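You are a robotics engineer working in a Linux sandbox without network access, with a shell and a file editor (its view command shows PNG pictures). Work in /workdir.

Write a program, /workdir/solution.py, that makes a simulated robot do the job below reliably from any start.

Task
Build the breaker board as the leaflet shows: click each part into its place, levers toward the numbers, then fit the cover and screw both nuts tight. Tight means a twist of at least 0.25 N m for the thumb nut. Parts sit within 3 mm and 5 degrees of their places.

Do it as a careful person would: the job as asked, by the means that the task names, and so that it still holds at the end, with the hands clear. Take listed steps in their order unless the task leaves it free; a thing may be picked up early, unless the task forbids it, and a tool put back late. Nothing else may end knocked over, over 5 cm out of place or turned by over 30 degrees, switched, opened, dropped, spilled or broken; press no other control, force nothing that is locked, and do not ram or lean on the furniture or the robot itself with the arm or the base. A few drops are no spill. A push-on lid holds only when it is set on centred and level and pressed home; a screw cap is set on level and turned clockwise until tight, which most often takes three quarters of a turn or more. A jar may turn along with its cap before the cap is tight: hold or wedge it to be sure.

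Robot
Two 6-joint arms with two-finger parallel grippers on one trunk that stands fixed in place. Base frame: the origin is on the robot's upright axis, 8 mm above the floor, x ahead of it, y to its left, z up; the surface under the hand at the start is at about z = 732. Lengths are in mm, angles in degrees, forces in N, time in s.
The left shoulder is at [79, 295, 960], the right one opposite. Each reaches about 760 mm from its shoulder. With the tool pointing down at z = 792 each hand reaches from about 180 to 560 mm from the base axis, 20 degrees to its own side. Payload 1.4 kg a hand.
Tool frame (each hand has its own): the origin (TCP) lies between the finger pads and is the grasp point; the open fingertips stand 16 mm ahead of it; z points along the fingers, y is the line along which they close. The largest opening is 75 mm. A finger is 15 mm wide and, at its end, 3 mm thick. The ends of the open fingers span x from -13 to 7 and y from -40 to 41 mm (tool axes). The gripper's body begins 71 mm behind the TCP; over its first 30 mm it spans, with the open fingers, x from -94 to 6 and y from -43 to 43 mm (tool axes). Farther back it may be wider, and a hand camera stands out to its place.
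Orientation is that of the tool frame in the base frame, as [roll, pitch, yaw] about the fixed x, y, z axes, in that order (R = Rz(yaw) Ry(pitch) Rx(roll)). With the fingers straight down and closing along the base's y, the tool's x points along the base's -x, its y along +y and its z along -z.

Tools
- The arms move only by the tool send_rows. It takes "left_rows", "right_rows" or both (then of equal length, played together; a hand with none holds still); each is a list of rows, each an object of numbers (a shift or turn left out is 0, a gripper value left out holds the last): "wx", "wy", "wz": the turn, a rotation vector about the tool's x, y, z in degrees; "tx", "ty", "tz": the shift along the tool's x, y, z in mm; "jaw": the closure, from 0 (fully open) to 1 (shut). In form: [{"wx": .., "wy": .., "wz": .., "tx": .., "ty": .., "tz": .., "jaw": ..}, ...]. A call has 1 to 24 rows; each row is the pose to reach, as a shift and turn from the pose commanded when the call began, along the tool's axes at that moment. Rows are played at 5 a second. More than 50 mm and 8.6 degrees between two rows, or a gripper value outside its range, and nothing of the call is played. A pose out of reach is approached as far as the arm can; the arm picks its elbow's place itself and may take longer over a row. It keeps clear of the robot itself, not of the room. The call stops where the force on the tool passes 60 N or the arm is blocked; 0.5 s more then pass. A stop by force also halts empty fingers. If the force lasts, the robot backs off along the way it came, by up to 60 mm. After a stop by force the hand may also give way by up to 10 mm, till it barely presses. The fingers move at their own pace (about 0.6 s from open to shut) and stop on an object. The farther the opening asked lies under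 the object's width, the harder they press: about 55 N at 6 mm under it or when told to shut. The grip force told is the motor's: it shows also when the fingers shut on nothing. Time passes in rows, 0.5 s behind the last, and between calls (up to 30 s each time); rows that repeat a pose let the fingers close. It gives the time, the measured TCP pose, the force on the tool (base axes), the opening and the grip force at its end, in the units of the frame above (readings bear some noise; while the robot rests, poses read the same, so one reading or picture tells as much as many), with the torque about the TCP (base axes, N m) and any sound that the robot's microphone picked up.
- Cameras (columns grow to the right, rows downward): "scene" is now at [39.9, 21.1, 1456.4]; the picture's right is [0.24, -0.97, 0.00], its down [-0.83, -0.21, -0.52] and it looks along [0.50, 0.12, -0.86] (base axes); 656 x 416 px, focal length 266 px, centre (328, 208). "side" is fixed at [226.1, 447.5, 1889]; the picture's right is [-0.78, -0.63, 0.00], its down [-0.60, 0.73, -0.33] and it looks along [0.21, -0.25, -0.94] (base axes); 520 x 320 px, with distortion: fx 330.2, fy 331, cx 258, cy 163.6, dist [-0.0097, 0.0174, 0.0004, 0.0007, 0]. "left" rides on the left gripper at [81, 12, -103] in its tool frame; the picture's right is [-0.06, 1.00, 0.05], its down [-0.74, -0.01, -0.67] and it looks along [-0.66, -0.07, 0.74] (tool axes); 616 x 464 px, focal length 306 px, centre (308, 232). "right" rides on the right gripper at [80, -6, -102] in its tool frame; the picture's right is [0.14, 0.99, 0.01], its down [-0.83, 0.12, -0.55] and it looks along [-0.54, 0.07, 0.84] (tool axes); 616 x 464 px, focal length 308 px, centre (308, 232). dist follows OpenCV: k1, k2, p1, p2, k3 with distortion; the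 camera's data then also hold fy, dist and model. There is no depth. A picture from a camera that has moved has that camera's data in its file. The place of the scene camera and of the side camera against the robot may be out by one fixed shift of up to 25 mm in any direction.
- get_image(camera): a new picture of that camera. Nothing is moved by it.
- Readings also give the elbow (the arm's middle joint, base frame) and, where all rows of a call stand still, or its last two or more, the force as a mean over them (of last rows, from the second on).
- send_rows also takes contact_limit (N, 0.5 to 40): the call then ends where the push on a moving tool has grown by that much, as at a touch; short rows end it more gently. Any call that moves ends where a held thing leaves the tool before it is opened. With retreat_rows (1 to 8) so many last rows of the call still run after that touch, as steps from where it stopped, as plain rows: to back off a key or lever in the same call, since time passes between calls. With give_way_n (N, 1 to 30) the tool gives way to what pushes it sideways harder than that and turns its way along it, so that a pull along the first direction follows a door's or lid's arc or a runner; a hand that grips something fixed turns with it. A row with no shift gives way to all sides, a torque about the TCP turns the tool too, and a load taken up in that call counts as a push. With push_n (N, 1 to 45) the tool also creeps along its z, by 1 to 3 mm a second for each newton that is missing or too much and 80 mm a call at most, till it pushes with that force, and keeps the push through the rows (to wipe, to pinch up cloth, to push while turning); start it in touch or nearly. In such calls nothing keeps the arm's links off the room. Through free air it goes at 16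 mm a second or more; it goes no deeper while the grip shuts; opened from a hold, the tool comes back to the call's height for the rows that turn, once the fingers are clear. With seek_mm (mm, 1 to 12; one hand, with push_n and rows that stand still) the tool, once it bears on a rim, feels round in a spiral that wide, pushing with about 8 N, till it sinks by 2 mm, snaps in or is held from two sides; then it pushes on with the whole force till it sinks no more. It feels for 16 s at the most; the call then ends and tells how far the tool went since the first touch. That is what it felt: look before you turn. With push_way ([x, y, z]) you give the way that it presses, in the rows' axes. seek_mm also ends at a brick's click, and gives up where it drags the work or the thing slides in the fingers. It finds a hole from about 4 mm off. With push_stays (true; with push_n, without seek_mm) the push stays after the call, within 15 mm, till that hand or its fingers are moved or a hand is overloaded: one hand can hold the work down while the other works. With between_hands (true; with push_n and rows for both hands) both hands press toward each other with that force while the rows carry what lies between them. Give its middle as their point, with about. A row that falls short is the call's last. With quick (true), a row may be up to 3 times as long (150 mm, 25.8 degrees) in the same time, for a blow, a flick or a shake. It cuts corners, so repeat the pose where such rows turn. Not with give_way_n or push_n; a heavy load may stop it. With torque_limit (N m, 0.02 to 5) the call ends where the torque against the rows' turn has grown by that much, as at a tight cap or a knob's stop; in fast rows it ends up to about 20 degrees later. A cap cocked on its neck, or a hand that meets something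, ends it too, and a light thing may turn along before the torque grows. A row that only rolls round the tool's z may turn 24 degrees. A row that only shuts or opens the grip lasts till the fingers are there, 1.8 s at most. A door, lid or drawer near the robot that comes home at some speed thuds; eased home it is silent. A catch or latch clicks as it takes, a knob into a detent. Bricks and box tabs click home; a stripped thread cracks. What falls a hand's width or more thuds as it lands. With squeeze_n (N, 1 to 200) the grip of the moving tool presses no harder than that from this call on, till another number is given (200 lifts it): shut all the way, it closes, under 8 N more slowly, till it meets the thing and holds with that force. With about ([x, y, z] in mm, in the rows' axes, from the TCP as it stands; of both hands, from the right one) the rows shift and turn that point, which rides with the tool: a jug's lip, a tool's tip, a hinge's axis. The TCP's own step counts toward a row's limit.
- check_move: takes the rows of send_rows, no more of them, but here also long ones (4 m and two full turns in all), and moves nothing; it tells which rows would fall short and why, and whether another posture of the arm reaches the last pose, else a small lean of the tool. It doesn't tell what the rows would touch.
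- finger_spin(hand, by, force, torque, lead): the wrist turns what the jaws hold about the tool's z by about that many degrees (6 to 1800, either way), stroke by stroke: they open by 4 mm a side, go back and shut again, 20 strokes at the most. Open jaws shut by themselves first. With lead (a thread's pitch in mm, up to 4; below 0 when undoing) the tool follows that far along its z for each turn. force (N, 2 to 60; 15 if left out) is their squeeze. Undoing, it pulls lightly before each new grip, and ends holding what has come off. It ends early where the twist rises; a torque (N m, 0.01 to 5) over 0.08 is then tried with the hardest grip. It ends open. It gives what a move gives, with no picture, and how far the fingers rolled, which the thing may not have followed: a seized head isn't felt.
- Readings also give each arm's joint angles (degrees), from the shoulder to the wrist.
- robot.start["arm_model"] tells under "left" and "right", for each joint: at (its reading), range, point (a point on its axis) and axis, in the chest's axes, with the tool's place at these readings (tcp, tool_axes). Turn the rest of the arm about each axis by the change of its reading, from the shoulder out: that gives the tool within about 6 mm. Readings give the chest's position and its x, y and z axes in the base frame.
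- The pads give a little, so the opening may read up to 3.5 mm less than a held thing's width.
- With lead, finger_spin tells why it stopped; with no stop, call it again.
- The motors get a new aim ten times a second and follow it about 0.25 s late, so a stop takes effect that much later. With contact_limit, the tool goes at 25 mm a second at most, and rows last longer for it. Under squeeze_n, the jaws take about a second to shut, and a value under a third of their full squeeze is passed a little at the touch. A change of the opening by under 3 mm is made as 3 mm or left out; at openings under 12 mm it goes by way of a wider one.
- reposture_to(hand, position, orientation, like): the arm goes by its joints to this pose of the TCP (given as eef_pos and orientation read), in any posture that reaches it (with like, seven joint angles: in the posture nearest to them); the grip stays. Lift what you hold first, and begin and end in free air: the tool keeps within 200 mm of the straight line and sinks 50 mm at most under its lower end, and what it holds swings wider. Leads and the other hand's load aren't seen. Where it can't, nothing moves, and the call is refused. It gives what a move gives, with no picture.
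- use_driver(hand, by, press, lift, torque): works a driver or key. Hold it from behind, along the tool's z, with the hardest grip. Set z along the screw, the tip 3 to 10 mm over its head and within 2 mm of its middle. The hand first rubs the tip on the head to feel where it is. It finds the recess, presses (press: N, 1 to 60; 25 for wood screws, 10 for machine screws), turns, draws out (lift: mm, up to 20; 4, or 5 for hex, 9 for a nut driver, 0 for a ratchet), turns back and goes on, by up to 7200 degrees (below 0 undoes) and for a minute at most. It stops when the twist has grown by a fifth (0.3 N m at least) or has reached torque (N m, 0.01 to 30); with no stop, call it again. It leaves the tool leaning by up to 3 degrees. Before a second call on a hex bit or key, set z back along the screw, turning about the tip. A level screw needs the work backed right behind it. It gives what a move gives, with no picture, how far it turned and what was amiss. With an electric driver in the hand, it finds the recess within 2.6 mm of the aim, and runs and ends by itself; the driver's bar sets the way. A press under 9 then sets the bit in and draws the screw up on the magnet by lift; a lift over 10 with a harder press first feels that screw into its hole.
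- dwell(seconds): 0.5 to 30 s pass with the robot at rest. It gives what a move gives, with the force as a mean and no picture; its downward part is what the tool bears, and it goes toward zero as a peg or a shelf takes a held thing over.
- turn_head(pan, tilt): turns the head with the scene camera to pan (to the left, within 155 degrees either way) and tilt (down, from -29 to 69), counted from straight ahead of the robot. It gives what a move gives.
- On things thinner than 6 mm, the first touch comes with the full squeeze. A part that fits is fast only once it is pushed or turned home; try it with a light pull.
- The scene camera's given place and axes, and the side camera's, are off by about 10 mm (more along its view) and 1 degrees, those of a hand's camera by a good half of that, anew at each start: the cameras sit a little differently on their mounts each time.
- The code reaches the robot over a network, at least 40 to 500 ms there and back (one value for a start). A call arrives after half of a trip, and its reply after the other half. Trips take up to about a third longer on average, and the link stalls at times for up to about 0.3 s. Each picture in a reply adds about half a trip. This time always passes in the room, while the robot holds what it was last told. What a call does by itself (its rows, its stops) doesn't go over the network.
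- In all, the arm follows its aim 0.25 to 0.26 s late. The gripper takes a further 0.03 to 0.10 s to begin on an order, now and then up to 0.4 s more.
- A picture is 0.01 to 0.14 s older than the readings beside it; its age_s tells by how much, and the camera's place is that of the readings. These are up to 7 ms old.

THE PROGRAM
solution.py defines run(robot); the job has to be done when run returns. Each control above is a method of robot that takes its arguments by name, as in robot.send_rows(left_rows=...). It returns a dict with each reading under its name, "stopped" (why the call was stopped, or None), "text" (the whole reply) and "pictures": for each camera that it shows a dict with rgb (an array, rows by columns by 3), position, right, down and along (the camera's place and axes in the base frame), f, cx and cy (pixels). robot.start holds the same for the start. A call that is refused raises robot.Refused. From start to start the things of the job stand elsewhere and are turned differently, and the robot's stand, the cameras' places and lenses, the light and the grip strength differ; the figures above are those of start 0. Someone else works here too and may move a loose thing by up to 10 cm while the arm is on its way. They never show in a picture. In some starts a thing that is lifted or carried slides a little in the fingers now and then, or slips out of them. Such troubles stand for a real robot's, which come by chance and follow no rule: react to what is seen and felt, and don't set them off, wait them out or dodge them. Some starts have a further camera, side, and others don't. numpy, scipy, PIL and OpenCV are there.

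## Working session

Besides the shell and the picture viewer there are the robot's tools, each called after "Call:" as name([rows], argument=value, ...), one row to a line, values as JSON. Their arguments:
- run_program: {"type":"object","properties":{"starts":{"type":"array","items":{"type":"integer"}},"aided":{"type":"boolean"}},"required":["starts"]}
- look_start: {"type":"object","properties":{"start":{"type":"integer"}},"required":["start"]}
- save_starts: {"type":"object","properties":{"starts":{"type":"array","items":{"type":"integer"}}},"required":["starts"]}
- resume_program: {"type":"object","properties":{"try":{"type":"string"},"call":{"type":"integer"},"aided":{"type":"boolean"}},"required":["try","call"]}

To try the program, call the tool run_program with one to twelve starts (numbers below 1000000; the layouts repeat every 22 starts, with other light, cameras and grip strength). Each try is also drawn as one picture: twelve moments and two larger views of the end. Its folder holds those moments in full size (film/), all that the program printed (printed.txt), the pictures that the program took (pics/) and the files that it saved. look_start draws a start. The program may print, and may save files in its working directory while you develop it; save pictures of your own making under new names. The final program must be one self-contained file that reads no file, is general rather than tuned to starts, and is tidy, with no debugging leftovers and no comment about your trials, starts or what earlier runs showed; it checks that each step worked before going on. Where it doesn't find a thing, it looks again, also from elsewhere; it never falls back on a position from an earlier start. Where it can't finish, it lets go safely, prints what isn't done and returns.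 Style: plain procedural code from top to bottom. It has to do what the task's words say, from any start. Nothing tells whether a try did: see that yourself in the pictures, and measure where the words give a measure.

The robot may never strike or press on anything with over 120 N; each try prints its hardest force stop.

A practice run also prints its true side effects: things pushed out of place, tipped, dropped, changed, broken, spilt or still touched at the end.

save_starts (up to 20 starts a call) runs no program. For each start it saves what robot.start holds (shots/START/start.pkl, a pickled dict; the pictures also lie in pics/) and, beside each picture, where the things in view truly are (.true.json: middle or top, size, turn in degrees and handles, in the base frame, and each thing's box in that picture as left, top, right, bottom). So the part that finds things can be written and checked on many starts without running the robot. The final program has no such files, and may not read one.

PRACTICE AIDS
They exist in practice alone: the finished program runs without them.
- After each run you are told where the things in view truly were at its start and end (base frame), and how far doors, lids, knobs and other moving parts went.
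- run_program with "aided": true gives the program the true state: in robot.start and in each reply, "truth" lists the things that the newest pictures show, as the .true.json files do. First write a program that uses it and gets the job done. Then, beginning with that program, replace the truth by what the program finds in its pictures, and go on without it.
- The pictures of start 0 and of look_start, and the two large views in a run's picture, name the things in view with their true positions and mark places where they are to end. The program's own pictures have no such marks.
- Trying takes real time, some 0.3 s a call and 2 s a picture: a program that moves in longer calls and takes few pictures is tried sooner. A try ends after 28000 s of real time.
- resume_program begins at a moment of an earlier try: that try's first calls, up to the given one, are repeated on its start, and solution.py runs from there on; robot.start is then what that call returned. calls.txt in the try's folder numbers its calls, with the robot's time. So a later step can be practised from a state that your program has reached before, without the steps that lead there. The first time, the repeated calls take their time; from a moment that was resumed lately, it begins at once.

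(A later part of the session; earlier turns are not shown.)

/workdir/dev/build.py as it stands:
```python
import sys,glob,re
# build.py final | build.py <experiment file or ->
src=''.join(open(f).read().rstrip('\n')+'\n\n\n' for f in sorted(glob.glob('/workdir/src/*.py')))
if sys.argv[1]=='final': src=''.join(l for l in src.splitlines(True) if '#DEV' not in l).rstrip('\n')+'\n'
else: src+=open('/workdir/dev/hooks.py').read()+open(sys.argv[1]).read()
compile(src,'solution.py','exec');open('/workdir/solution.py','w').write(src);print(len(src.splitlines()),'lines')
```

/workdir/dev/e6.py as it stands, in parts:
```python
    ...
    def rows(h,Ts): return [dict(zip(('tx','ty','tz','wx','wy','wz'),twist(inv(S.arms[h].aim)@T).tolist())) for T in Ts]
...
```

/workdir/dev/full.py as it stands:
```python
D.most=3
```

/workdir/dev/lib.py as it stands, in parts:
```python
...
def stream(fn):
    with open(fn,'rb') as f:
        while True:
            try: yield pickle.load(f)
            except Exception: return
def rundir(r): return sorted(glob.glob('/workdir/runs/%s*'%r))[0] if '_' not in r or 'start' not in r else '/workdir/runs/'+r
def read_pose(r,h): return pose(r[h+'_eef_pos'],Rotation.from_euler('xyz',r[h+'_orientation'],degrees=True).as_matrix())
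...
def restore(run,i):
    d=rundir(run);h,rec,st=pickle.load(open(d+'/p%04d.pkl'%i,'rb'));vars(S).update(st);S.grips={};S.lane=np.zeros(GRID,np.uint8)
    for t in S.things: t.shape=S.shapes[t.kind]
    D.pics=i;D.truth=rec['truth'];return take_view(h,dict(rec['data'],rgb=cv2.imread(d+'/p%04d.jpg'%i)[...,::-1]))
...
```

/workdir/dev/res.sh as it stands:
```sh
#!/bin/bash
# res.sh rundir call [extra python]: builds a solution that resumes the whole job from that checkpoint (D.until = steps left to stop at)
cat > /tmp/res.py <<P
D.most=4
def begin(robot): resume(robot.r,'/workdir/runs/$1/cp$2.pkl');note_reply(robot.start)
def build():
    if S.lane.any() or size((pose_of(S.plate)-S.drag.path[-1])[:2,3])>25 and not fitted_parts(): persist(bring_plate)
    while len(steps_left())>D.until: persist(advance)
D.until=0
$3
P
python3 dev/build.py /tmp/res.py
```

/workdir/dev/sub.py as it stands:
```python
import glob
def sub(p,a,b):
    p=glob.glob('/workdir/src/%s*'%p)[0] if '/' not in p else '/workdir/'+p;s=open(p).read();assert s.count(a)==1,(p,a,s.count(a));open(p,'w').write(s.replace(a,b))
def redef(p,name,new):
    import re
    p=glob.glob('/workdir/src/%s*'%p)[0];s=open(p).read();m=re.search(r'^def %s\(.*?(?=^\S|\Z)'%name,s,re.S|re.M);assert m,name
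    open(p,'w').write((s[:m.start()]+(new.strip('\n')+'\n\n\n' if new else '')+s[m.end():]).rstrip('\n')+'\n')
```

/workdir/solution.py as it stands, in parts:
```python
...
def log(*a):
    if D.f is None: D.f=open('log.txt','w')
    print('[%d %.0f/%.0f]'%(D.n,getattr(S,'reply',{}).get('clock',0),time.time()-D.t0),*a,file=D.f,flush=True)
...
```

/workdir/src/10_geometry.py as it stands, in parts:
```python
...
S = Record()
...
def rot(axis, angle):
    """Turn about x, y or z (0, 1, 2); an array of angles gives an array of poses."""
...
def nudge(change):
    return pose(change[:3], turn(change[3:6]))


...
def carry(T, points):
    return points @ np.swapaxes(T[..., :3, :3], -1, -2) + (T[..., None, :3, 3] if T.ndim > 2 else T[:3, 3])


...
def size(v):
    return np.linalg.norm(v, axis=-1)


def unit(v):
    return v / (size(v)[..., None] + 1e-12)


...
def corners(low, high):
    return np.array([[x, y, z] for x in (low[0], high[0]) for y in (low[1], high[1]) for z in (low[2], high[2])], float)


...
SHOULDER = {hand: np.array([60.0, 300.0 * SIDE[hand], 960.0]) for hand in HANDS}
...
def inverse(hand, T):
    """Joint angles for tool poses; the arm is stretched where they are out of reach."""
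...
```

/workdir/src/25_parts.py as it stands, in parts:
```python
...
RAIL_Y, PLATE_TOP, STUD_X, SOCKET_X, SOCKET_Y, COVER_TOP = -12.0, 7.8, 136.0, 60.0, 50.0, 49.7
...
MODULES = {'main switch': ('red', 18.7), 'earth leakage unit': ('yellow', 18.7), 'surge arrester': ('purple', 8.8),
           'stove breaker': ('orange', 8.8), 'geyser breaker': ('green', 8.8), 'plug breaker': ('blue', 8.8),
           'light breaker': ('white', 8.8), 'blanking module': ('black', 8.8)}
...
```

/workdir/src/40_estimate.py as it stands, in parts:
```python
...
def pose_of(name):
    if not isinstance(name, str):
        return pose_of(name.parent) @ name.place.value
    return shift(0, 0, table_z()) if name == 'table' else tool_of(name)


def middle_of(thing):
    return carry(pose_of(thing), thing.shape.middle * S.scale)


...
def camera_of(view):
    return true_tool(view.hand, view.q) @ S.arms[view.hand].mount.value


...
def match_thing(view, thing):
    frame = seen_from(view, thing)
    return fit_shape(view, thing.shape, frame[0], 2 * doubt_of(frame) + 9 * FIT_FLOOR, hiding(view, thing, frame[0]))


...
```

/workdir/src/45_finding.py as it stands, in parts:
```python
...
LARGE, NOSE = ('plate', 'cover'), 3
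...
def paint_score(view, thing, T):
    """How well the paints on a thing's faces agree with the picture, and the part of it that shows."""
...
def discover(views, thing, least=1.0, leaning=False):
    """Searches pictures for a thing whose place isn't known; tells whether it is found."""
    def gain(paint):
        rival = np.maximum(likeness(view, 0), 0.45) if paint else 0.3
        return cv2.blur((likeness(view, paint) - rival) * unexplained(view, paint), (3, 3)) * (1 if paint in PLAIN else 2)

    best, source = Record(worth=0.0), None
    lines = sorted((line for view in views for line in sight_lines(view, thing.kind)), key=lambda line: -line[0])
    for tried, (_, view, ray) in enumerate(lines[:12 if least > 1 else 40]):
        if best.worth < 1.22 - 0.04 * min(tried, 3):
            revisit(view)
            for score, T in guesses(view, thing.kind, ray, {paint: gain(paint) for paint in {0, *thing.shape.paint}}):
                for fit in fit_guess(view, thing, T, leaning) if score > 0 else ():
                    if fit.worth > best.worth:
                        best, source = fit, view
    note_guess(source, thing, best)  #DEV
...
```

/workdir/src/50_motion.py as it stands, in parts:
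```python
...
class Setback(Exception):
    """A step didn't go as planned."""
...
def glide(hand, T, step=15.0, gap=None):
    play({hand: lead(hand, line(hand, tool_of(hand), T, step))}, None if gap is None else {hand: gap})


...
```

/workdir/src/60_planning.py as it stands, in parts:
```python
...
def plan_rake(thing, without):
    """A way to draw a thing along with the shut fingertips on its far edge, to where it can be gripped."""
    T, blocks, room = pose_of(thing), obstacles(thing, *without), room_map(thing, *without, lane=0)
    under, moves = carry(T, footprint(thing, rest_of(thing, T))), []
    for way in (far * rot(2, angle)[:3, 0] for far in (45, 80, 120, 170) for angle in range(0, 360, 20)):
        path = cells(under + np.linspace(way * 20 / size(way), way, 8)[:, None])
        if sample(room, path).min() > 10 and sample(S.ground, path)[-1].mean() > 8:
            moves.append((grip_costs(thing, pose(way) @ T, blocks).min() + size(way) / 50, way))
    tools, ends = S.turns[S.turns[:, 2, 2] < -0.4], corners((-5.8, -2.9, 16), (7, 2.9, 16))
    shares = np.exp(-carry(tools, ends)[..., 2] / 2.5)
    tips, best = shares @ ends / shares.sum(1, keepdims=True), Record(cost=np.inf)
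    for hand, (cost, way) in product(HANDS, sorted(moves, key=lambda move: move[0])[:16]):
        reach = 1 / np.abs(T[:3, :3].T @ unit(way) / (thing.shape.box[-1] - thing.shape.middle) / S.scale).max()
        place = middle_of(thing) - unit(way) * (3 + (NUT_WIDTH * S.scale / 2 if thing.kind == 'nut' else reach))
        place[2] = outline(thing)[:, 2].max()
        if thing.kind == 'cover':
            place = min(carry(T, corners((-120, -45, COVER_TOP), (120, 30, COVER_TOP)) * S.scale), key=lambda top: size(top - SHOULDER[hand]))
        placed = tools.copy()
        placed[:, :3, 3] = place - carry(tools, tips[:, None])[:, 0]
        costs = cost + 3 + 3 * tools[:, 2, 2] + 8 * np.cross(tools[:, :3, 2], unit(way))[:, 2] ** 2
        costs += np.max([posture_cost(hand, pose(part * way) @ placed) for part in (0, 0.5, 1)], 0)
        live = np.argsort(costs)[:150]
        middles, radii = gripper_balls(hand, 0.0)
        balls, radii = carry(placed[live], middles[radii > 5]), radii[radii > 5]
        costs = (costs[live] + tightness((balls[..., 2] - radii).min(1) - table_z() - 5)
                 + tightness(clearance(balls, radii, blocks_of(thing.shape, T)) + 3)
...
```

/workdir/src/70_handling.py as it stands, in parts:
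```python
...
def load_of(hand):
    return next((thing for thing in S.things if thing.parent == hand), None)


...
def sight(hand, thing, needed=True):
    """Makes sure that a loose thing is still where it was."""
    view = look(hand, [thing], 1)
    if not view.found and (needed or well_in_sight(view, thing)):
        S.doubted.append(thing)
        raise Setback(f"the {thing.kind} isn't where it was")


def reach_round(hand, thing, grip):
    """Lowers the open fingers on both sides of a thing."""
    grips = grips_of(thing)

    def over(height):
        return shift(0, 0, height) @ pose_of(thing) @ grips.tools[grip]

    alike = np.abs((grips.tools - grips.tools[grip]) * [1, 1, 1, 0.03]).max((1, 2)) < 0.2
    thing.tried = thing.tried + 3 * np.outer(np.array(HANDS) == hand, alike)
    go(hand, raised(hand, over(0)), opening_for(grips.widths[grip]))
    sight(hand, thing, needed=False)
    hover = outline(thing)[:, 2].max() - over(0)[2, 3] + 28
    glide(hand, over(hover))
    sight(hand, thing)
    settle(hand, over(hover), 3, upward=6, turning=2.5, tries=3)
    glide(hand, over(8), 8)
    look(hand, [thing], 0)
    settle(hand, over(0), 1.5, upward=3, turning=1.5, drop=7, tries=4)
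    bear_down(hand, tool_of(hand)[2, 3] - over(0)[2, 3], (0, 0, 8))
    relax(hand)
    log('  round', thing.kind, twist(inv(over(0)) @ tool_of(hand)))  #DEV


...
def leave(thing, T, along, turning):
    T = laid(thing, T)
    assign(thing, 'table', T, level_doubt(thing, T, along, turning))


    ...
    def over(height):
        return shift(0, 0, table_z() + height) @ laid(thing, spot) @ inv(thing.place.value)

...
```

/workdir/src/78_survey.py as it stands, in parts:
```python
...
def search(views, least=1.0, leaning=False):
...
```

```bash
cd /workdir && cat > /tmp/ed.py <<'E'
exec(open('dev/sub.py').read())
sub('70','''        raise Setback(f"the {thing.kind} isn't where it was")
''','''        raise Setback(f"the {thing.kind} isn't where it was")
    return view


def check_facing(view, thing):
    """Makes sure from close up which way round a module is."""
    worths = []
    for _ in range(2 * (thing.kind in MODULES)):
        fit = match_thing(view, thing)
        worths.append(fit.match + paint_score(view, thing, fit.T)[0] if fit else 0)
        thing.place.value = thing.place.value @ rot(2, 180)
    if worths and worths[1] > worths[0] + 0.15:
        leave(thing, pose_of(thing) @ rot(2, 180), 2, 2)
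        raise Setback(f'the {thing.kind} is the other way round')
''')
sub('70',"""    glide(hand, over(hover))
    sight(hand, thing)
""","""    glide(hand, over(hover))
    check_facing(sight(hand, thing), thing)
""")
sub('60',"""            place = min(carry(T, corners((-120, -45, COVER_TOP), (120, 30, COVER_TOP)) * S.scale), key=lambda top: size(top - SHOULDER[hand]))
""","""            window = corners((-108, RAIL_Y - 11, COVER_TOP - 3), (108, RAIL_Y + 11, COVER_TOP - 3))
            place = min(carry(T, window * S.scale), key=lambda corner: size(corner - SHOULDER[hand]))
""")
sub('60','''"""A way to draw a thing along with the shut fingertips on its far edge, to where it can be gripped."""''','''"""A way to draw a thing to where it can be gripped, with the shut fingertips on its far edge or in its window."""''')
sub('45',"    best, source = Record(worth=0.0), None\n","    best, source, leaning = Record(worth=0.0), None, leaning and thing.kind not in LARGE\n")
E
python3 /tmp/ed.py; echo "D.most=6" > dev/full.py;  python3 dev/plan.py v/a.png 15 | cut -c200-700; bash dev/res.sh 030_start81 1062
```

```text
r23:11 r5/-23 l3/15 r5/-23 blan>l45:13 l-3/-23 cov~l64:13 cov>l45:18 l0/0 l0/-0 r0/0 19s
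2417 lines
```

```bash
cd /workdir && cat > /tmp/ed.py <<'E'
exec(open('dev/sub.py').read())
sub('45',"leaning and thing.kind not in LARGE\n","leaning and (thing.kind not in LARGE or least <= 1)\n")
E
python3 /tmp/ed.py; python3 dev/build.py dev/full.py
```

```text
2411 lines
```

Call:
run_program(starts=[103,75,76,73])

```text
start 103: the program ran to its end; ended at 2428 s after 1367 calls; force stops 0; side effects: none; picture: runs/031_start103/film.png
truly, at the start (base frame, mm): breaker board back plate middle [557.0, -38.0, 771.0], turned -89.0 degrees; breaker board cover middle [824.0, 353.0, 769.0], turned 68.0 degrees; main switch middle [675.0, -434.0, 755.0], turned -28.0 degrees; earth leakage unit middle [333.0, 439.0, 755.0], turned -130.0 degrees; surge arrester middle [509.0, -431.0, 772.0], turned -106.0 degrees; stove circuit breaker middle [526.0, 259.0, 772.0], turned -121.0 degrees; geyser circuit breaker middle [421.0, -461.0, 772.0], turned 57.0 degrees; plug circuit breaker middle [480.0, -241.0, 772.0], turned 57.0 degrees; plug circuit breaker middle [399.0, -329.0, 772.0], turned 43.0 degrees; light circuit breaker middle [382.0, 143.0, 772.0], turned -72.0 degrees; light circuit breaker middle [541.0, -305.0, 772.0], turned 97.0 degrees; blanking module middle [589.0, 410.0, 745.0], turned 175.0 degrees; neutral bar middle [424.0, -79.0, 742.0], turned -98.0 degrees; earth bar middle [239.0, -234.0, 742.0], turned -35.0 degrees; thumb nut middle [364.0, -191.0, 744.0], turned -123.0 degrees; thumb nut middle [426.0, 17.0, 744.0], turned -20.0 degrees
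truly, at the end (base frame, mm): breaker board back plate middle [344.0, 20.0, 771.0], turned -82.0 degrees; breaker board cover middle [344.0, 21.0, 775.0], turned -82.0 degrees; main switch middle [320.0, 114.0, 779.0], turned -82.0 degrees; earth leakage unit middle [325.0, 76.0, 779.0], turned -82.0 degrees; surge arrester middle [329.0, 47.0, 779.0], turned -83.0 degrees; stove circuit breaker middle [331.0, 28.0, 779.0], turned -82.0 degrees; geyser circuit breaker middle [334.0, 9.0, 779.0], turned -83.0 degrees; plug circuit breaker middle [336.0, -10.0, 779.0], turned -83.0 degrees; plug circuit breaker middle [339.0, -29.0, 779.0], turned -82.0 degrees; light circuit breaker middle [341.0, -48.0, 779.0], turned -82.0 degrees; light circuit breaker middle [344.0, -67.0, 779.0], turned -82.0 degrees; blanking module middle [347.0, -86.0, 775.0], turned 98.0 degrees; neutral bar middle [384.0, 84.0, 756.0], turned -83.0 degrees; earth bar middle [399.0, -30.0, 756.0], turned 98.0 degrees; thumb nut middle [350.0, -111.0, 798.0], turned 145.0 degrees; thumb nut middle [315.0, 148.0, 798.0], turned 40.0 degrees
The board is built.

start 75: the program ran to its end; ended at 2392 s after 1559 calls; force stops 0; side effects: none; picture: runs/031_start75/film.png
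truly, at the start (base frame, mm): breaker board back plate middle [545.0, -39.0, 779.0], turned -90.0 degrees; breaker board cover middle [812.0, 286.0, 777.0], turned 166.0 degrees; main switch middle [382.0, 387.0, 761.0], turned 127.0 degrees; earth leakage unit middle [379.0, -351.0, 761.0], turned 122.0 degrees; surge arrester middle [671.0, -449.0, 780.0], turned 81.0 degrees; stove circuit breaker middle [558.0, -391.0, 780.0], turned -102.0 degrees; geyser circuit breaker middle [521.0, 302.0, 780.0], turned 84.0 degrees; plug circuit breaker middle [509.0, -244.0, 780.0], turned -107.0 degrees; plug circuit breaker middle [528.0, -562.0, 780.0], turned -85.0 degrees; light circuit breaker middle [524.0, 161.0, 780.0], turned -86.0 degrees; light circuit breaker middle [500.0, -477.0, 780.0], turned -100.0 degrees; blanking module middle [652.0, 464.0, 750.0], turned -28.0 degrees; neutral bar middle [394.0, -146.0, 747.0], turned -25.0 degrees; earth bar middle [377.0, 26.0, 747.0], turned 7.0 degrees; thumb nut middle [654.0, -661.0, 749.0], turned -175.0 degrees; thumb nut middle [293.0, -117.0, 749.0], turned -36.0 degrees
truly, at the end (base frame, mm): breaker board back plate middle [354.0, 21.0, 779.0], turned -91.0 degrees; breaker board cover middle [354.0, 21.0, 784.0], turned -91.0 degrees; main switch middle [343.0, 129.0, 788.0], turned -91.0 degrees; earth leakage unit middle [342.0, 86.0, 788.0], turned -91.0 degrees; surge arrester middle [342.0, 53.0, 788.0], turned -91.0 degrees; stove circuit breaker middle [341.0, 32.0, 788.0], turned -91.0 degrees; geyser circuit breaker middle [341.0, 10.0, 788.0], turned -91.0 degrees; plug circuit breaker middle [340.0, -33.0, 788.0], turned -91.0 degrees; plug circuit breaker middle [340.0, -11.0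, 788.0], turned -91.0 degrees; light circuit breaker middle [339.0, -54.0, 788.0], turned -92.0 degrees; light circuit breaker middle [339.0, -76.0, 788.0], turned -91.0 degrees; blanking module middle [338.0, -97.0, 783.0], turned 89.0 degrees; neutral bar middle [409.0, 84.0, 762.0], turned 88.0 degrees; earth bar middle [406.0, -45.0, 762.0], turned 89.0 degrees; thumb nut middle [344.0, 167.0, 809.0], turned -53.0 degrees; thumb nut middle [338.0, -125.0, 809.0], turned 4.0 degrees
The board is built.

start 76: the program ran to its end; ended at 1961 s after 1249 calls; force stops 0; side effects: none; picture: runs/031_start76/film.png
truly, at the start (base frame, mm): breaker board back plate middle [591.0, -31.0, 769.0], turned 82.0 degrees; breaker board cover middle [701.0, 321.0, 767.0], turned -98.0 degrees; main switch middle [450.0, 315.0, 752.0], turned -53.0 degrees; earth leakage unit middle [354.0, -299.0, 752.0], turned -80.0 degrees; surge arrester middle [381.0, -473.0, 770.0], turned -99.0 degrees; stove circuit breaker middle [479.0, -358.0, 770.0], turned 65.0 degrees; geyser circuit breaker middle [653.0, -311.0, 770.0], turned -121.0 degrees; plug circuit breaker middle [643.0, -246.0, 770.0], turned 73.0 degrees; plug circuit breaker middle [505.0, -443.0, 770.0], turned 77.0 degrees; light circuit breaker middle [566.0, 321.0, 770.0], turned -126.0 degrees; light circuit breaker middle [503.0, 221.0, 770.0], turned 82.0 degrees; blanking module middle [497.0, 521.0, 742.0], turned -53.0 degrees; neutral bar middle [348.0, -94.0, 739.0], turned 168.0 degrees; earth bar middle [738.0, -383.0, 739.0], turned -120.0 degrees; thumb nut middle [417.0, 180.0, 741.0], turned -3.0 degrees; thumb nut middle [481.0, -212.0, 741.0], turned -35.0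 degrees
truly, at the end (base frame, mm): breaker board back plate middle [384.0, -28.0, 769.0], turned 89.0 degrees; breaker board cover middle [385.0, -28.0, 773.0], turned 89.0 degrees; main switch middle [394.0, -129.0, 778.0], turned 89.0 degrees; earth leakage unit middle [395.0, -89.0, 778.0], turned 89.0 degrees; surge arrester middle [396.0, -58.0, 778.0], turned 89.0 degrees; stove circuit breaker middle [396.0, -38.0, 778.0], turned 89.0 degrees; geyser circuit breaker middle [396.0, -18.0, 778.0], turned 89.0 degrees; plug circuit breaker middle [397.0, 22.0, 778.0], turned 89.0 degrees; plug circuit breaker middle [397.0, 2.0, 778.0], turned 89.0 degrees; light circuit breaker middle [398.0, 62.0, 778.0], turned 89.0 degrees; light circuit breaker middle [397.0, 42.0, 778.0], turned 89.0 degrees; blanking module middle [398.0, 82.0, 773.0], turned 89.0 degrees; neutral bar middle [333.0, -87.0, 753.0], turned 89.0 degrees; earth bar middle [335.0, 33.0, 753.0], turned 88.0 degrees; thumb nut middle [399.0, 108.0, 797.0], turned -83.0 degrees; thumb nut middle [394.0, -165.0, 797.0], turned -163.0 degrees
The board is built.

start 73: the program ran to its end; ended at 2778 s after 1531 calls; force stops 0; side effects: none; picture: runs/031_start73/film.png
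truly, at the start (base frame, mm): breaker board back plate middle [512.0, -3.0, 776.0], turned -82.0 degrees; breaker board cover middle [664.0, 334.0, 775.0], turned 155.0 degrees; main switch middle [348.0, 333.0, 761.0], turned -29.0 degrees; earth leakage unit middle [369.0, -245.0, 761.0], turned 75.0 degrees; surge arrester middle [535.0, -294.0, 777.0], turned -119.0 degrees; stove circuit breaker middle [545.0, 170.0, 777.0], turned -90.0 degrees; geyser circuit breaker middle [253.0, -412.0, 777.0], turned -82.0 degrees; plug circuit breaker middle [493.0, -447.0, 777.0], turned -77.0 degrees; plug circuit breaker middle [560.0, -255.0, 777.0], turned 80.0 degrees; light circuit breaker middle [513.0, 247.0, 777.0], turned 77.0 degrees; light circuit breaker middle [562.0, -368.0, 777.0], turned -85.0 degrees; blanking module middle [341.0, 57.0, 751.0], turned 18.0 degrees; neutral bar middle [339.0, -33.0, 749.0], turned 9.0 degrees; earth bar middle [219.0, -17.0, 749.0], turned 83.0 degrees; thumb nut middle [449.0, -514.0, 750.0], turned 116.0 degrees; thumb nut middle [611.0, 187.0, 750.0], turned -104.0 degrees
truly, at the end (base frame, mm): breaker board back plate middle [329.0, 8.0, 776.0], turned -90.0 degrees; breaker board cover middle [329.0, 7.0, 780.0], turned -91.0 degrees; main switch middle [318.0, 100.0, 784.0], turned -90.0 degrees; earth leakage unit middle [318.0, 63.0, 784.0], turned -91.0 degrees; surge arrester middle [318.0, 36.0, 784.0], turned -91.0 degrees; stove circuit breaker middle [318.0, 17.0, 784.0], turned -90.0 degrees; geyser circuit breaker middle [318.0, -1.0, 784.0], turned -91.0 degrees; plug circuit breaker middle [318.0, -20.0, 784.0], turned -91.0 degrees; plug circuit breaker middle [318.0, -38.0, 784.0],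 turned -90.0 degrees; light circuit breaker middle [318.0, -57.0, 784.0], turned -90.0 degrees; light circuit breaker middle [317.0, -75.0, 784.0], turned -90.0 degrees; blanking module middle [317.0, -94.0, 780.0], turned -91.0 degrees; neutral bar middle [375.0, 63.0, 762.0], turned 89.0 degrees; earth bar middle [375.0, -48.0, 762.0], turned 89.0 degrees; thumb nut middle [317.0, -118.0, 802.0], turned -36.0 degrees; thumb nut middle [319.0, 134.0, 802.0], turned 145.0 degrees
The board is built.
```

```bash
cd /workdir && cp solution.py runs/sol031.py; cat > dev/sm.py <<'E'
import sys,glob,re
# compact story of a run: only what's unusual unless a 2nd arg is given
for d in sorted(glob.glob('/workdir/runs/%s*'%sys.argv[1])):
    out=[];t=''
    L=open(d+'/log.txt').read().split('\n')
    for l in L:
        m=re.match(r'\[(\d+) (\d+)/(\d+)\]\s+(\S+)(.*)',l)
        if not m:
            if re.match(r'[\w.]+(Error|Exception|error)',l): out.append(l[:150])
            continue
        n,k,r=m[1],m[4],m[5].strip();t=m[2]+'/'+m[3]
        if k=='PLAN': out.append('|%s@%s'%(r.split(' q[')[0].replace(' ',''),n))
        elif k=='ABOVE': out.append('a')
        elif k=='DOWN': out[-1]+='.'
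        elif k=='SETBACK': out.append('<<%s @%s>>'%(r.replace('a move was cut short',''),n))
        elif k=='CUT': out.append('SLIP' if 'left the tool' in r else 'CUT(%s)'%r.split('|',1)[-1][:90] if 'torque' not in r and 'twist' not in r else 'tq')
        elif k=='TIGHT': out.append('T:'+' '.join(r.split()[:2]))
        elif k=='SEATED': out.append('ok' if 'True' in r or 'cover' in r else 'NOSNAP')
        elif k=='HOME': out.append('HOME:'+str('True' in r))
        elif k=='MISSING?': out.append('MISSING?'+r)
    s=' '.join(out).split('|')
    if len(sys.argv)<3: s=[x for x in s if not re.fullmatch(r'\w+>\S+ |\w+!\S+ a\.{1,3} ok ',x)]
    print('==',d[14:],t,''.join(s))
E
python3 dev/sm.py 031; df -h /workdir | tail -1; du -sh runs
```

```text
== 031_start103 2411/2963 maiw~r54:10@352 ligb!l22:3@768 a. NOSNAP HOME:True cov~l60:10@940 cov!l7:7@972 <<the cover isn't where it was @976>> cov!l7:10@990 a. ok MISSING?earth leakage unit nut!r0:7@1039 a. a. tq T:True 30 nut!l0:10@1176 a. tq T:False 29 MISSING?earth leakage unit tq T:True 0
== 031_start73 2761/3549 earb~r30:5@141 neul!r0:12@217 a. a. ok maiw!l0:1@404 a.. NOSNAP HOME:True cov!l0:11@948 a. ok MISSING?stove breaker nut!r0:10@985 a. a. a. a. a. a. a. tq T:False 36 tq T:True 0 nut!l0:11@1224 a. a. a. CUT( left joints allow a turn about the tool's z of: [30.0, -210.0]) << @1470>> SLIP T:False 0 MISSING?main switch SLIP T:True 0
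== 031_start75 2379/3081 maiw>l45:9@296 <<the main switch isn't where it was @301>> maiw!l0:0@338 a.... a.... ok plur!r15:4@644 SLIP << @661>> blan!l22:5@939 a.... a.... a.... a.... a.... a.... <<the blanking module won't go into its place @1142>> nut!r0:6@1260 a. tq T:True 35 nut~r54:9@1388 nut!r30:17@1402 a. tq T:True 36 MISSING?main switch MISSING?earth leakage unit
== 031_start76 1946/2449 nut>l15:9@64 <<the nut isn't where it was @67>> earb~r54:22@321 nut!r0:7@971 a. a. tq T:True 33 nut!l0:8@1098 a. a. tq T:True 33
/dev/vda        252G   13G   69G  16% /
12G	runs
```

```bash
cd /workdir && r=runs/031_start73; awk -F'[][ ]' '$2>=985' $r/log.txt | grep -E "ABOVE|DOWN|stroke|TIGHT|CUT|SETBACK|held|pinch" | cut -c1-170 | sed -E 's/ +/ /g' | awk '{ if ($3=="stroke") printf "%s:%s ", $4, $NF; else print "\n" $0 }' | grep -v '^$'; grep CUT $r/log.txt | cut -c1-500 | tail -4
```

```text
[996 1754/1934] pinch nut 21.711075814893764 21.1
[999 1758/1940] held [-0.82 0.04 2.15 -0.1 1.42 0. ]
[1006 1775/1966] ABOVE [0. 0.] [-2.64 3.51 20. 0.2 0.29 0.1 ] [-0.26 0.41]
[1009 1779/1975] DOWN nut right 0 [-0.39 -1.03 9.4 -0.61 -0.03 0.13]
[1017 1790/1992] ABOVE [ 1.04 -0.03] [-0.95 2.14 17.22 -0.02 0.08 0.01] [-0.27 0.43]
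[1020 1794/2001] DOWN nut right 0 [ 0.78 -1.49 9.3 -0.21 -0.09 0.21]
[1031 1808/2024] ABOVE [-1.04 0.03] [-2.51 3.41 20.42 -0.08 0.12 0.01] [-0.26 0.42]
[1034 1813/2034] DOWN nut right 0 [-0.04 -1.41 8.93 -0.61 -0.2 0.02]
[1040 1820/2047] ABOVE [0. 0.] [-0.69 2.11 17.22 -0.17 -0.13 0.02] [-0.26 0.42]
[1043 1825/2056] DOWN nut right 0 [ 1.11 -1.5 8.67 -0.56 -0.33 -0.15]
[1048 1831/2067] ABOVE [0.07 1.26] [-1.83 4.69 19.57 0.24 0.04 0.15] [-0.27 0.42]
[1051 1835/2076] DOWN nut right 0 [ 0.52 -0.02 8.77 -0.19 -0.23 0.07]
[1059 1846/2093] ABOVE [-0.07 -1.26] [-1.16 1. 17.61 -0.07 0.22 0.08] [-0.27 0.43]
[1062 1850/2101] DOWN nut right 0 [ 0.77 -2.45 8.69 -0.31 -0.28 0.06]
[1070 1860/2116] ABOVE [2.02 0.96] [ 0.13 3.87 18.98 0.27 -0.68 0.12] [-0.26 0.42]
[1073 1865/2125] DOWN nut right 0 [ 3.06 0.95 1.27 -0.25 -0.63 0.09]
0:0.1 1:0.09 2:0.1 3:0.06 4:0.08 5:0.07 6:0.07 7:0.1 8:0.1 9:0.12 10:0.1 11:0.07 12:0.09 13:0.07 14:0.07 15:0.08 16:0.1 17:0.08 18:0.07 19:0.1 20:0.08 21:0.09 22:0.1 23:0.13 24:0.1 25:0.12 26:0.1 27:0.14 28:0.06 29:0.06 30:0.1 31:0.08 32:0.08 33:0.07 34:0.1 35:0.09 36:0.14 
[1164 2097/2524] CUT right joints allow a turn about the tool's z of: [200.0, -40.0] | stopped in row 3 (right hand): the torque grew by the amount asked; the commanded p
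[1173 2110/2553] TIGHT False 36 [0.05, 0.08, 0.42] 0.09 21.1
0:0.1 
[1184 2129/2583] CUT right joints allow a turn about the tool's z of: [200.0, -50.0] | stopped in row 4 (right hand): the torque grew by the amount asked; the commanded p
[1188 2135/2595] TIGHT True 0 [0.17, -0.07, 0.56] 0.1 21.8
[1209 2173/2629] pinch nut 21.711075814893764 21.1
[1212 2176/2635] held [ 1.4 -0.19 1.33 0.09 -0.22 0.03]
[1241 2225/2677] pinch nut 21.711075814893764 21.8
[1244 2229/2681] held [-4.06 -0.27 1.1 -0.5 -0.29 0. ]
[1270 2271/2732] ABOVE [0. 0.] [-3.51 5.3 17.69 0.07 0.27 1.12] [0.22 0.44]
[1273 2275/2741] DOWN nut left 0 [-6.09 3.25 10.9 0.29 0.18 0.9 ]
[1295 2306/2782] ABOVE [-0.9 0.53] [-2.9 5.74 18.59 0.39 -0.35 0.7 ] [0.22 0.44]
[1298 2309/2790] DOWN nut left 0 [-5.52 2.63 10.65 -0.86 -0.2 1.17]
[1320 2340/2830] ABOVE [ 0.9 -0.53] [-1.57 4.45 18.78 -0.13 -0.24 0.75] [0.21 0.44]
[1323 2344/2840] DOWN nut left 0 [-2.13 0.63 2.88 -0.42 -0.18 0.91]
0:0.1 1:0.07 2:0.05 3:0.04 4:0.09 5:0.11 6:0.08 7:0.1 8:0.11 9:0.06 10:0.08 11:0.1 12:0.11 13:0.06 14:0.05 15:0.08 16:0.1 17:0.09 18:0.07 19:0.08 20:0.09 21:0.11 22:0.13 23:0.08 24:0.13 25:0.11 26:0.07 27:0.08 28:0.07 29:0.09 30:0.12 31:0.05 32:0.07 33:0.07 34:0.08 35:0.1 
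[1469 2674/3414] CUT left hand out of reach, approached as far as the arm can: row 1 (row 1: the arm can't take that pose from this posture; short by 0.0 mm and 3.0 degre
[1470 2675/3415] SETBACK a move was cut short
0:0.1 
[1490 2707/3450] CUT left joints allow a turn about the tool's z of: [50.0, -200.0] | stopped in row 5 (left hand): the held thing left the tool; the commanded pose is no
[1499 2721/3485] TIGHT False 0 [0.07, -0.03, 0.45] 0.1 21.1
0:0.1 
[1514 2750/3529] CUT left joints allow a turn about the tool's z of: [40.0, -200.0] | stopped in row 5 (left hand): the held thing left the tool; the commanded pose is no
[1518 2756/3540] TIGHT True 0 [0.0, -0.04, 0.54] 0.1 21.8
[1184 2129/2583] CUT right joints allow a turn about the tool's z of: [200.0, -50.0] | stopped in row 4 (right hand): the torque grew by the amount asked; the commanded pose is now the measured one
[1469 2674/3414] CUT left hand out of reach, approached as far as the arm can: row 1 (row 1: the arm can't take that pose from this posture; short by 0.0 mm and 3.0 degrees) | left joints allow a turn about the tool's z of: [30.0, -210.0]
[1490 2707/3450] CUT left joints allow a turn about the tool's z of: [50.0, -200.0] | stopped in row 5 (left hand): the held thing left the tool; the commanded pose is now the measured one
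[1514 2750/3529] CUT left joints allow a turn about the tool's z of: [40.0, -200.0] | stopped in row 5 (left hand): the held thing left the tool; the commanded pose is now the measured one
```

```bash
cd /workdir && r=runs/031_start75; awk -F'[][ ]' '$2>=939 && $2<=1215' $r/log.txt | grep -E "PLAN|ABOVE|DOWN|SEATED|SETBACK|held" | cut -c1-150 | sed -E 's/ +/ /g' | head -48
```

```text
[939 1363/1521] PLAN blan!l22:5 q[ 18 27 19 36 -21 73] at[414 396] toFalse
[953 1384/1539] held [ 0.25 -0.47 1.66 -0.95 0.17 0.32]
[978 1416/1589] ABOVE [0. 0.] [-1.27 1.27 14.8 0.24 4.52 0.2 ] [0.22 0.18]
[981 1419/1594] DOWN blanking module left 2.5 [-2.23 0.97 12.22 0.13 4.79 0.3 ]
[984 1422/1600] DOWN blanking module left 4 [-2.29 0.54 12.03 -0.22 5.13 0.44]
[987 1426/1606] DOWN blanking module left 4 [-2.39 0.76 12.04 -0.15 5.29 0.23]
[990 1429/1611] DOWN blanking module left 0 [-2.38 -0.14 11.76 -0.15 5.08 0.02]
[1012 1453/1648] ABOVE [ 1. -0.3] [-1.35 -0.77 15.14 -0.63 5.59 -0.12] [0.29 0.3 ]
[1015 1456/1654] DOWN blanking module left 2.5 [-3.32 -1.69 12.54 -0.61 5.56 0.01]
[1018 1460/1659] DOWN blanking module left 4 [-3.46 -1.82 12.36 -0.67 5.58 0.12]
[1021 1463/1666] DOWN blanking module left 4 [-4.14 7.54 10.44 0.41 5.07 0.09]
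[1024 1466/1671] DOWN blanking module left 0 [-3.06 7.31 10.42 0.61 4.75 0.03]
[1046 1491/1707] ABOVE [-1. 0.3] [-1.66 5.39 14.88 0.55 4.65 -0.11] [0.28 0.31]
[1049 1494/1713] DOWN blanking module left 2.5 [-2.71 4.34 12.28 0.39 4.71 -0.1 ]
[1052 1497/1718] DOWN blanking module left 4 [-2.67 4.73 12.23 0.5 4.6 -0.03]
[1055 1500/1723] DOWN blanking module left 4 [-2.87 4.88 12.6 0.62 4.43 0.37]
[1058 1504/1728] DOWN blanking module left 0 [-2.54 4.91 12.58 0.66 4.24 0.46]
[1080 1528/1765] ABOVE [0. 0.] [-0.96 -0.39 16.31 -0.46 5.28 -0.11] [0.28 0.29]
[1083 1531/1770] DOWN blanking module left 2.5 [-2.63 -1.39 12.5 -0.34 5.2 -0.01]
[1086 1534/1776] DOWN blanking module left 4 [-2.41 -0.95 12.54 -0.27 5.17 0.03]
[1089 1538/1782] DOWN blanking module left 4 [-1.97 -0.37 12.98 -0.12 5.11 -0. ]
[1092 1541/1788] DOWN blanking module left 0 [-2.04 -0.43 12.73 -0.08 5.05 0.04]
[1114 1565/1823] ABOVE [0.4 1.2] [-2.19 0.37 14.92 0.15 5.36 0.11] [0.29 0.3 ]
[1117 1568/1829] DOWN blanking module left 2.5 [-3. -0.86 12.54 -0.16 5.58 -0.04]
[1120 1572/1836] DOWN blanking module left 4 [-2.26 -1.39 12.35 -0.11 5.2 -0.19]
[1123 1575/1842] DOWN blanking module left 4 [-1.58 -1.13 12.62 -0.09 5.06 -0.29]
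[1126 1579/1849] DOWN blanking module left 0 [-1.38 -1.21 12.98 -0.07 4.94 -0.3 ]
[1129 1582/1854] ABOVE [-0.4 -1.2] [-1.21 0.2 15.23 -0.12 4.93 -0.29] [0.29 0.3 ]
[1132 1586/1861] DOWN blanking module left 2.5 [-2.33 -0.65 12.39 -0.2 5.05 -0.34]
[1135 1589/1867] DOWN blanking module left 4 [-2.38 -0.63 12.56 -0.13 5.02 -0.38]
[1138 1592/1873] DOWN blanking module left 4 [-2.13 -0.34 13.08 -0.14 5.06 -0.42]
[1141 1596/1879] DOWN blanking module left 0 [-2.12 -0.3 12.79 -0.07 4.96 -0.44]
[1142 1598/1882] SETBACK the blanking module won't go into its place
[1161 1626/1915] PLAN blan!l22:8 q[-13 21 30 33 21 -75] at[383 242] toFalse
[1176 1644/1931] held [-0.86 0.08 1.3 0.01 0.49 -0.25]
[1190 1663/1957] ABOVE [0. 0.] [ 0.16 1.47 14.76 0.15 5.3 -0.1 ] [0.3 0.27]
[1193 1666/1963] DOWN blanking module left 2.5 [-0.71 0.18 4.56 0.32 4.86 -0.31]
[1197 1673/1973] SEATED blanking module left [-1.4 0.71 0.15 0.08 0.75 -0.31] True [ 0.38 -0.01 -0.92 -0.91 0.02 70.82]
[1201 1677/1978] PLAN cov>l60:32 q[ 8 70 -34 -3 -20 12] at[815 266] to[ 572 -300]
```

```bash
cd /workdir && awk -F'[][ ]' '$2>=956 && $2<=970' runs/031_start75/log.txt | grep -E "settle|stepped" | cut -c1-150 | sed -E 's/ +/ /g' | head -22; awk -F'[][ ]' '$2>=1248 && $2<=1259' runs/031_start73/log.txt | grep -E "settle|stepped" | cut -c1-150 | sed -E 's/ +/ /g' | head -16; cat > dev/calls.py <<'E'
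exec(open('/workdir/dev/lib.py').read())
run,h,a,b=sys.argv[1],sys.argv[2],int(sys.argv[3]),int(sys.argv[4])
for c in stream(rundir(run)+'/calls.pkl'):
    if a<=c['n']<=b:
        r=c['reply'];rows=c['args'].get(h+'_rows');aim=c['aim'][h]
        if rows: x=rows[-1];aim=aim@nudge(np.array([x.get(k,0.) for k in('tx','ty','tz','wx','wy','wz')]))
        q=inverse(h,read_pose(r,h));print(c['n'],c['name'][:4],len(rows or[]),'q',q.round(1),'lag',(inverse(h,aim)-q).round(1),'F',r[h+'_wrist_force'],r[h+'_torque'],r[h+'_finger_gap'],(r['stopped'] or '')[:40],r['text'].partition('heard')[2][:20].split('\n')[0])
E
python3 dev/calls.py 031_start75 left 958 966; python3 dev/calls.py 031_start73 left 1250 1255
```

```text
[956 1390/1548] stepped [-1.3 -2.55 0. -1.07 -5.24 -1.07] [ 0.17 -0.28 -0.96 0.13 0.04 -0.33]
[956 1390/1548] settle [ 1.8 -0.9 0.3 -1. -1.1 0.5] [-0.02 0.23 -0. 0.2 -0.03 -0.07]
[957 1392/1549] stepped [ 0.16 0. 0. -1.45 0.37 -0.48] [-0. 0.22 0.39 -0.54 0.13 -0.27]
[959 1395/1554] settle [ 19.7 -20.5 -25.1 -1.2 -0.3 -1.6] [-0.02 0.23 -0. 0.04 0. -0.15]
[960 1396/1557] stepped [ 0.64 0. 12.75 -14.3 -1.04 1.4 ] [ 0.15 5.46 2.59 -6.09 0.05 1.4 ]
[960 1396/1557] settle [ 17.5 -14.6 -25.3 1.5 0.6 -1.8] [ 0.03 0.23 0.45 -0.41 0.02 0.27]
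[961 1397/1559] stepped [ 0. 6.97 0. -4.66 0.54 1.31] [ 0.03 5.06 3.07 -6.08 0.54 1.31]
[961 1397/1559] settle [ 14.9 -10.4 -24.5 1.4 0.4 -1.7] [ 0.03 0.68 0.45 -0.86 0.18 0.66]
[962 1399/1561] stepped [ 0. 6.59 0. -3.67 0.7 1.33] [ 0.39 4.95 1.92 -3.59 0.7 1.33]
[962 1399/1561] settle [ 13.1 -1.6 -22.3 1.6 0.6 -1.1] [ 0.03 1.13 0.45 -1.31 0.39 1. ]
[963 1400/1563] stepped [ 0.63 5.88 0. -2.19 0.33 1.49] [ 0.42 -0.64 1.23 2.59 0.22 0.16]
[964 1400/1564] settle [ -3. -6.1 -0.5 -14.3 -0.1 1.1] [ 0.16 0.94 0.45 -0.86 0.46 1. ]
[965 1402/1567] stepped [ 4.89 -25.23 50.33 -39.24 -12.49 0.88] [ 0.33 -1.47 0.58 4.7 -0.02 -1.4 ]
[965 1402/1567] settle [ 16.3 -14.2 -1.7 2. 2.7 5.4] [ 0.26 0.5 0.62 -0.41 0.45 0.58]
[966 1403/1569] stepped [ 0. 6.17 -11.59 7.95 0.86 -3.79] [-0.02 -0.22 -0.43 0.79 -0.5 -0.69]
[966 1403/1569] settle [-1.3 -1.2 1.6 -0. 0.6 0.3] [ 0.26 0.44 0.49 -0.18 0.3 0.37]
[967 1404/1571] stepped [ 0. -0.31 0. 0. -0.23 -0.51] [-0.07 -0.16 -0.12 0. -0.13 -0.47]
[967 1404/1571] settle [-1.1 -1.5 1.3 0. 0.6 0.2] [ 0.26 0.39 0.49 -0.18 0.27 0.23]
[968 1406/1573] stepped [ 0. -0.29 0. 0. -0.27 -0.35] [-0.01 -0.3 0.03 0. -0.26 -0.35]
[969 1406/1574] settle [-0.9 -1. 0.8 1.8 0.5 -0.4] [ 0.26 0.3 0.49 -0.18 0.19 0.13]
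[970 1407/1576] stepped [-0.71 1.63 -4.66 5.27 1.25 0.14] [-0.53 0.12 -0.99 0.68 -0.14 -0.31]
[970 1407/1576] settle [-3.8 -4.6 1.6 -0.2 0.3 -0.7] [0.1 0.33 0.19 0.03 0.15 0.04]
[1248 2241/2697] stepped [-1.15 -1.2 0. 0.22 -0.21 -0.38] [-1.06 -0.44 -0.07 0.22 -0.04 -0.1 ]
[1248 2241/2697] settle [-1. -1.6 0.2 -0.1 -0.2 -0.6] [-0.4 -1.38 1.26 0.43 -0.99 -0.84]
[1249 2243/2698] stepped [-1.03 -0.29 0. 0. -0.06 0. ] [-0.95 -0.3 -0.04 0.11 -0.06 0. ]
[1251 2245/2701] settle [ 2. -8.9 0.6 -0.3 -0.3 -1.6] [-0.4 -1.47 1.26 0.43 -1.01 -0.84]
[1252 2247/2703] stepped [-0.97 0.62 -1.09 0. -0.17 0. ] [-0.96 -0.09 -0.49 0. 0.05 0. ]
[1252 2247/2703] settle [-0.8 -6.3 1.1 -0.1 -0.4 -1.6] [-0.4 -1.49 1.11 0.43 -1. -0.84]
[1253 2249/2705] stepped [-0.93 -0.43 0. -0.53 0. 0. ] [-0.91 -0.31 -0.12 0.44 0. 0.02]
[1253 2249/2705] settle [-5. -4.1 1. 0.2 0.3 -1.6] [-0.4 -1.5 1.11 0.56 -1. -0.84]
[1254 2250/2706] stepped [-0.9 -0.4 0. 0.32 0. 0. ] [-0.9 -0.29 -0.07 0.32 0. 0. ]
[1254 2250/2706] settle [-4.6 -4.3 0.9 0.2 0.3 -1.6] [-0.4 -1.5 1.11 0.66 -1. -0.84]
[1255 2252/2708] stepped [-0.9 -0.34 0. 0.24 0. 0. ] [-0.9 -0.34 0. 0.24 0. 0. ]
[1256 2252/2709] settle [-4.6 -4.8 1. 0.1 0.2 -1.6] [-0.4 -1.5 1.11 0.73 -1. -0.84]
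[1257 2254/2711] stepped [-0.97 -0.39 0. 0.18 0. 0. ] [-0.97 -0.39 0. 0.18 0. 0. ]
[1257 2254/2711] settle [-4.6 -4.8 1. 0.1 0.2 -1.6] [-0.4 -1.5 1.11 0.79 -1. -0.84]
[1258 2255/2713] stepped [-0.97 -0.39 0. 0.18 0. 0. ] [-0.97 -0.18 -0.2 0.18 0. 0. ]
[1258 2255/2713] settle [-3.4 -5.3 0.9 0.1 0.2 -1.6] [-0.4 -1.5 1.11 0.84 -1. -0.84]
958 send 11 q [-54.3  52.1 -40.4  65.3 -11.9  36.9] lag [ 0.1  6.4  3.9 -8.4  0.9  0.7] F [-0.1, 0.1, 22.0] [0.62, 0.22, -0.06] 47.4  
960 send 3 q [-53.7  46.6 -30.2  57.1 -13.3  37. ] lag [ 0.4  5.4  3.2 -7.2 -1.   2.1] F [0.7, -1.0, 22.2] [0.68, 0.26, 0.1] 47.4  
961 send 3 q [-54.   48.5 -33.3  58.7 -13.1  37.1] lag [ 0.2  6.7  3.3 -7.8  1.7  2.4] F [-7.5, 8.5, 20.0] [0.59, 0.27, 0.12] 47.4  
962 send 3 q [-54.4  50.2 -35.2  58.4 -13.   37. ] lag [ 0.5  7.1  2.2 -5.6  2.   2.8] F [-7.5, 6.3, 18.9] [0.74, 0.25, 0.16] 47.7  
963 send 3 q [-53.9  56.7 -36.4  53.6 -12.8  38.4] lag [0.7 2.  1.5 0.2 1.7 1.9] F [-1.1, -2.0, 3.8] [-0.18, 0.03, 0.15] 47.4  
965 send 5 q [-49.4  32.9  13.3   9.7 -25.7  40.7] lag [ 0.7 -2.1  1.7  2.7 -0.6  0.4] F [5.9, -8.8, -2.3] [-0.03, -0.06, 0.2] 47.4  
966 send 3 q [-49.4  39.3   2.2  17.  -24.   37.4] lag [ 0.1  1.5 -0.9  1.5  1.  -0.9] F [-6.3, 7.2, 0.8] [-0.14, -0.04, -0.11] 47.7  
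1250 send 6 q [ -24.9   15.    33.7   43.3    0.2 -103. ] lag [-1.6 -0.7  1.2 -0.2 -1.  -1.3] F [0.8, 0.8, 2.8] [0.04, 0.13, -0.04] 21.8  
1252 send 3 q [ -24.9   15.7   33.1   43.4   -0.2 -103. ] lag [-1.6 -0.9 -0.3  0.4 -2.  -0.8] F [-4.3, 1.6, 0.6] [0.13, -0.03, 0.05] 21.8  
1253 send 3 q [ -24.9   15.6   33.2   42.3   -0.1 -103. ] lag [-1.5 -3.   0.8 -0.2 -1.  -0.7] F [3.6, -1.1, -1.8] [0.05, 0.09, 0.02] 21.8  
1254 send 3 q [ -24.8   15.5   33.3   42.4   -0.1 -102.9] lag [-1.6 -3.   0.8  2.  -1.  -0.8] F [6.0, -1.8, -1.8] [0.0, -0.08, 0.0] 21.8  
1255 send 3 q [ -24.8   15.5   33.3   42.4   -0.1 -102.9] lag [-1.6 -3.   0.9  2.1 -1.  -0.8] F [5.9, -2.2, -2.6] [-0.03, -0.07, 0.01] 21.8  
```

```bash
cd /workdir && cat > dev/nuts.py <<'E'
exec(open('/workdir/dev/lib.py').read())
import re
for d in sorted(sum((glob.glob('/workdir/runs/%s*'%a) for a in sys.argv[1:]),[])):
    out=[]
    for l in open(d+'/log.txt'):
        m=re.search(r'fit (\d+) ',l)
        if m: pic=int(m[1])
        if 'DOWN nut' in l:
            o=np.array(l.split('[')[2].split(']')[0].split(),float);v=restore(d.split('/')[-1],pic);n=load_of(v.hand)
            ray=pose_of(S.plate)[:3,:3].T@(middle_of(n)-camera_of(v)[:3,3]);u=unit(ray[:2]);w=np.array([-u[1],u[0]])
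            out.append('(%.1f %.1f z%.1f)'%(o[:2]@u,o[:2]@w,o[2]-12.9*S.scale));info='%s s%.2f tan%.2f'%(v.hand[0],S.scale,size(ray[:2])/-ray[2])
        if 'TIGHT' in l and out: print(d[14:],info,' '.join(out));out=[]
E
python3 dev/nuts.py 029_start54 030 031
```

```text
030_start66 l s1.02 tan0.78 (1.9 0.2 z-11.3)
030_start66 r s1.02 tan1.87 (0.5 -0.2 z-0.4) (2.6 0.2 z-10.4)
031_start103 r s0.97 tan0.72 (-1.1 -1.5 z-2.4) (2.5 0.3 z-11.5)
031_start103 l s0.97 tan0.71 (2.5 -0.0 z-11.2)
031_start73 r s0.93 tan0.71 (-0.7 -0.9 z-2.6) (0.3 -1.6 z-2.7) (-0.4 -1.3 z-3.0) (0.7 -1.7 z-3.3) (0.5 -0.2 z-3.2) (0.0 -2.6 z-3.3) (3.2 0.0 z-10.7)
031_start73 l s0.93 tan0.84 (6.9 -0.6 z-1.1) (6.1 -0.4 z-1.3) (2.2 0.2 z-9.1)
031_start75 r s1.07 tan0.66 (2.7 1.3 z-10.9)
031_start75 r s1.07 tan2.06 (1.5 0.0 z-6.8)
031_start76 r s1.01 tan0.72 (0.1 -0.9 z-2.1) (2.7 0.1 z-11.0)
031_start76 l s1.01 tan0.74 (0.1 0.1 z-2.4) (3.2 -0.3 z-11.3)
```

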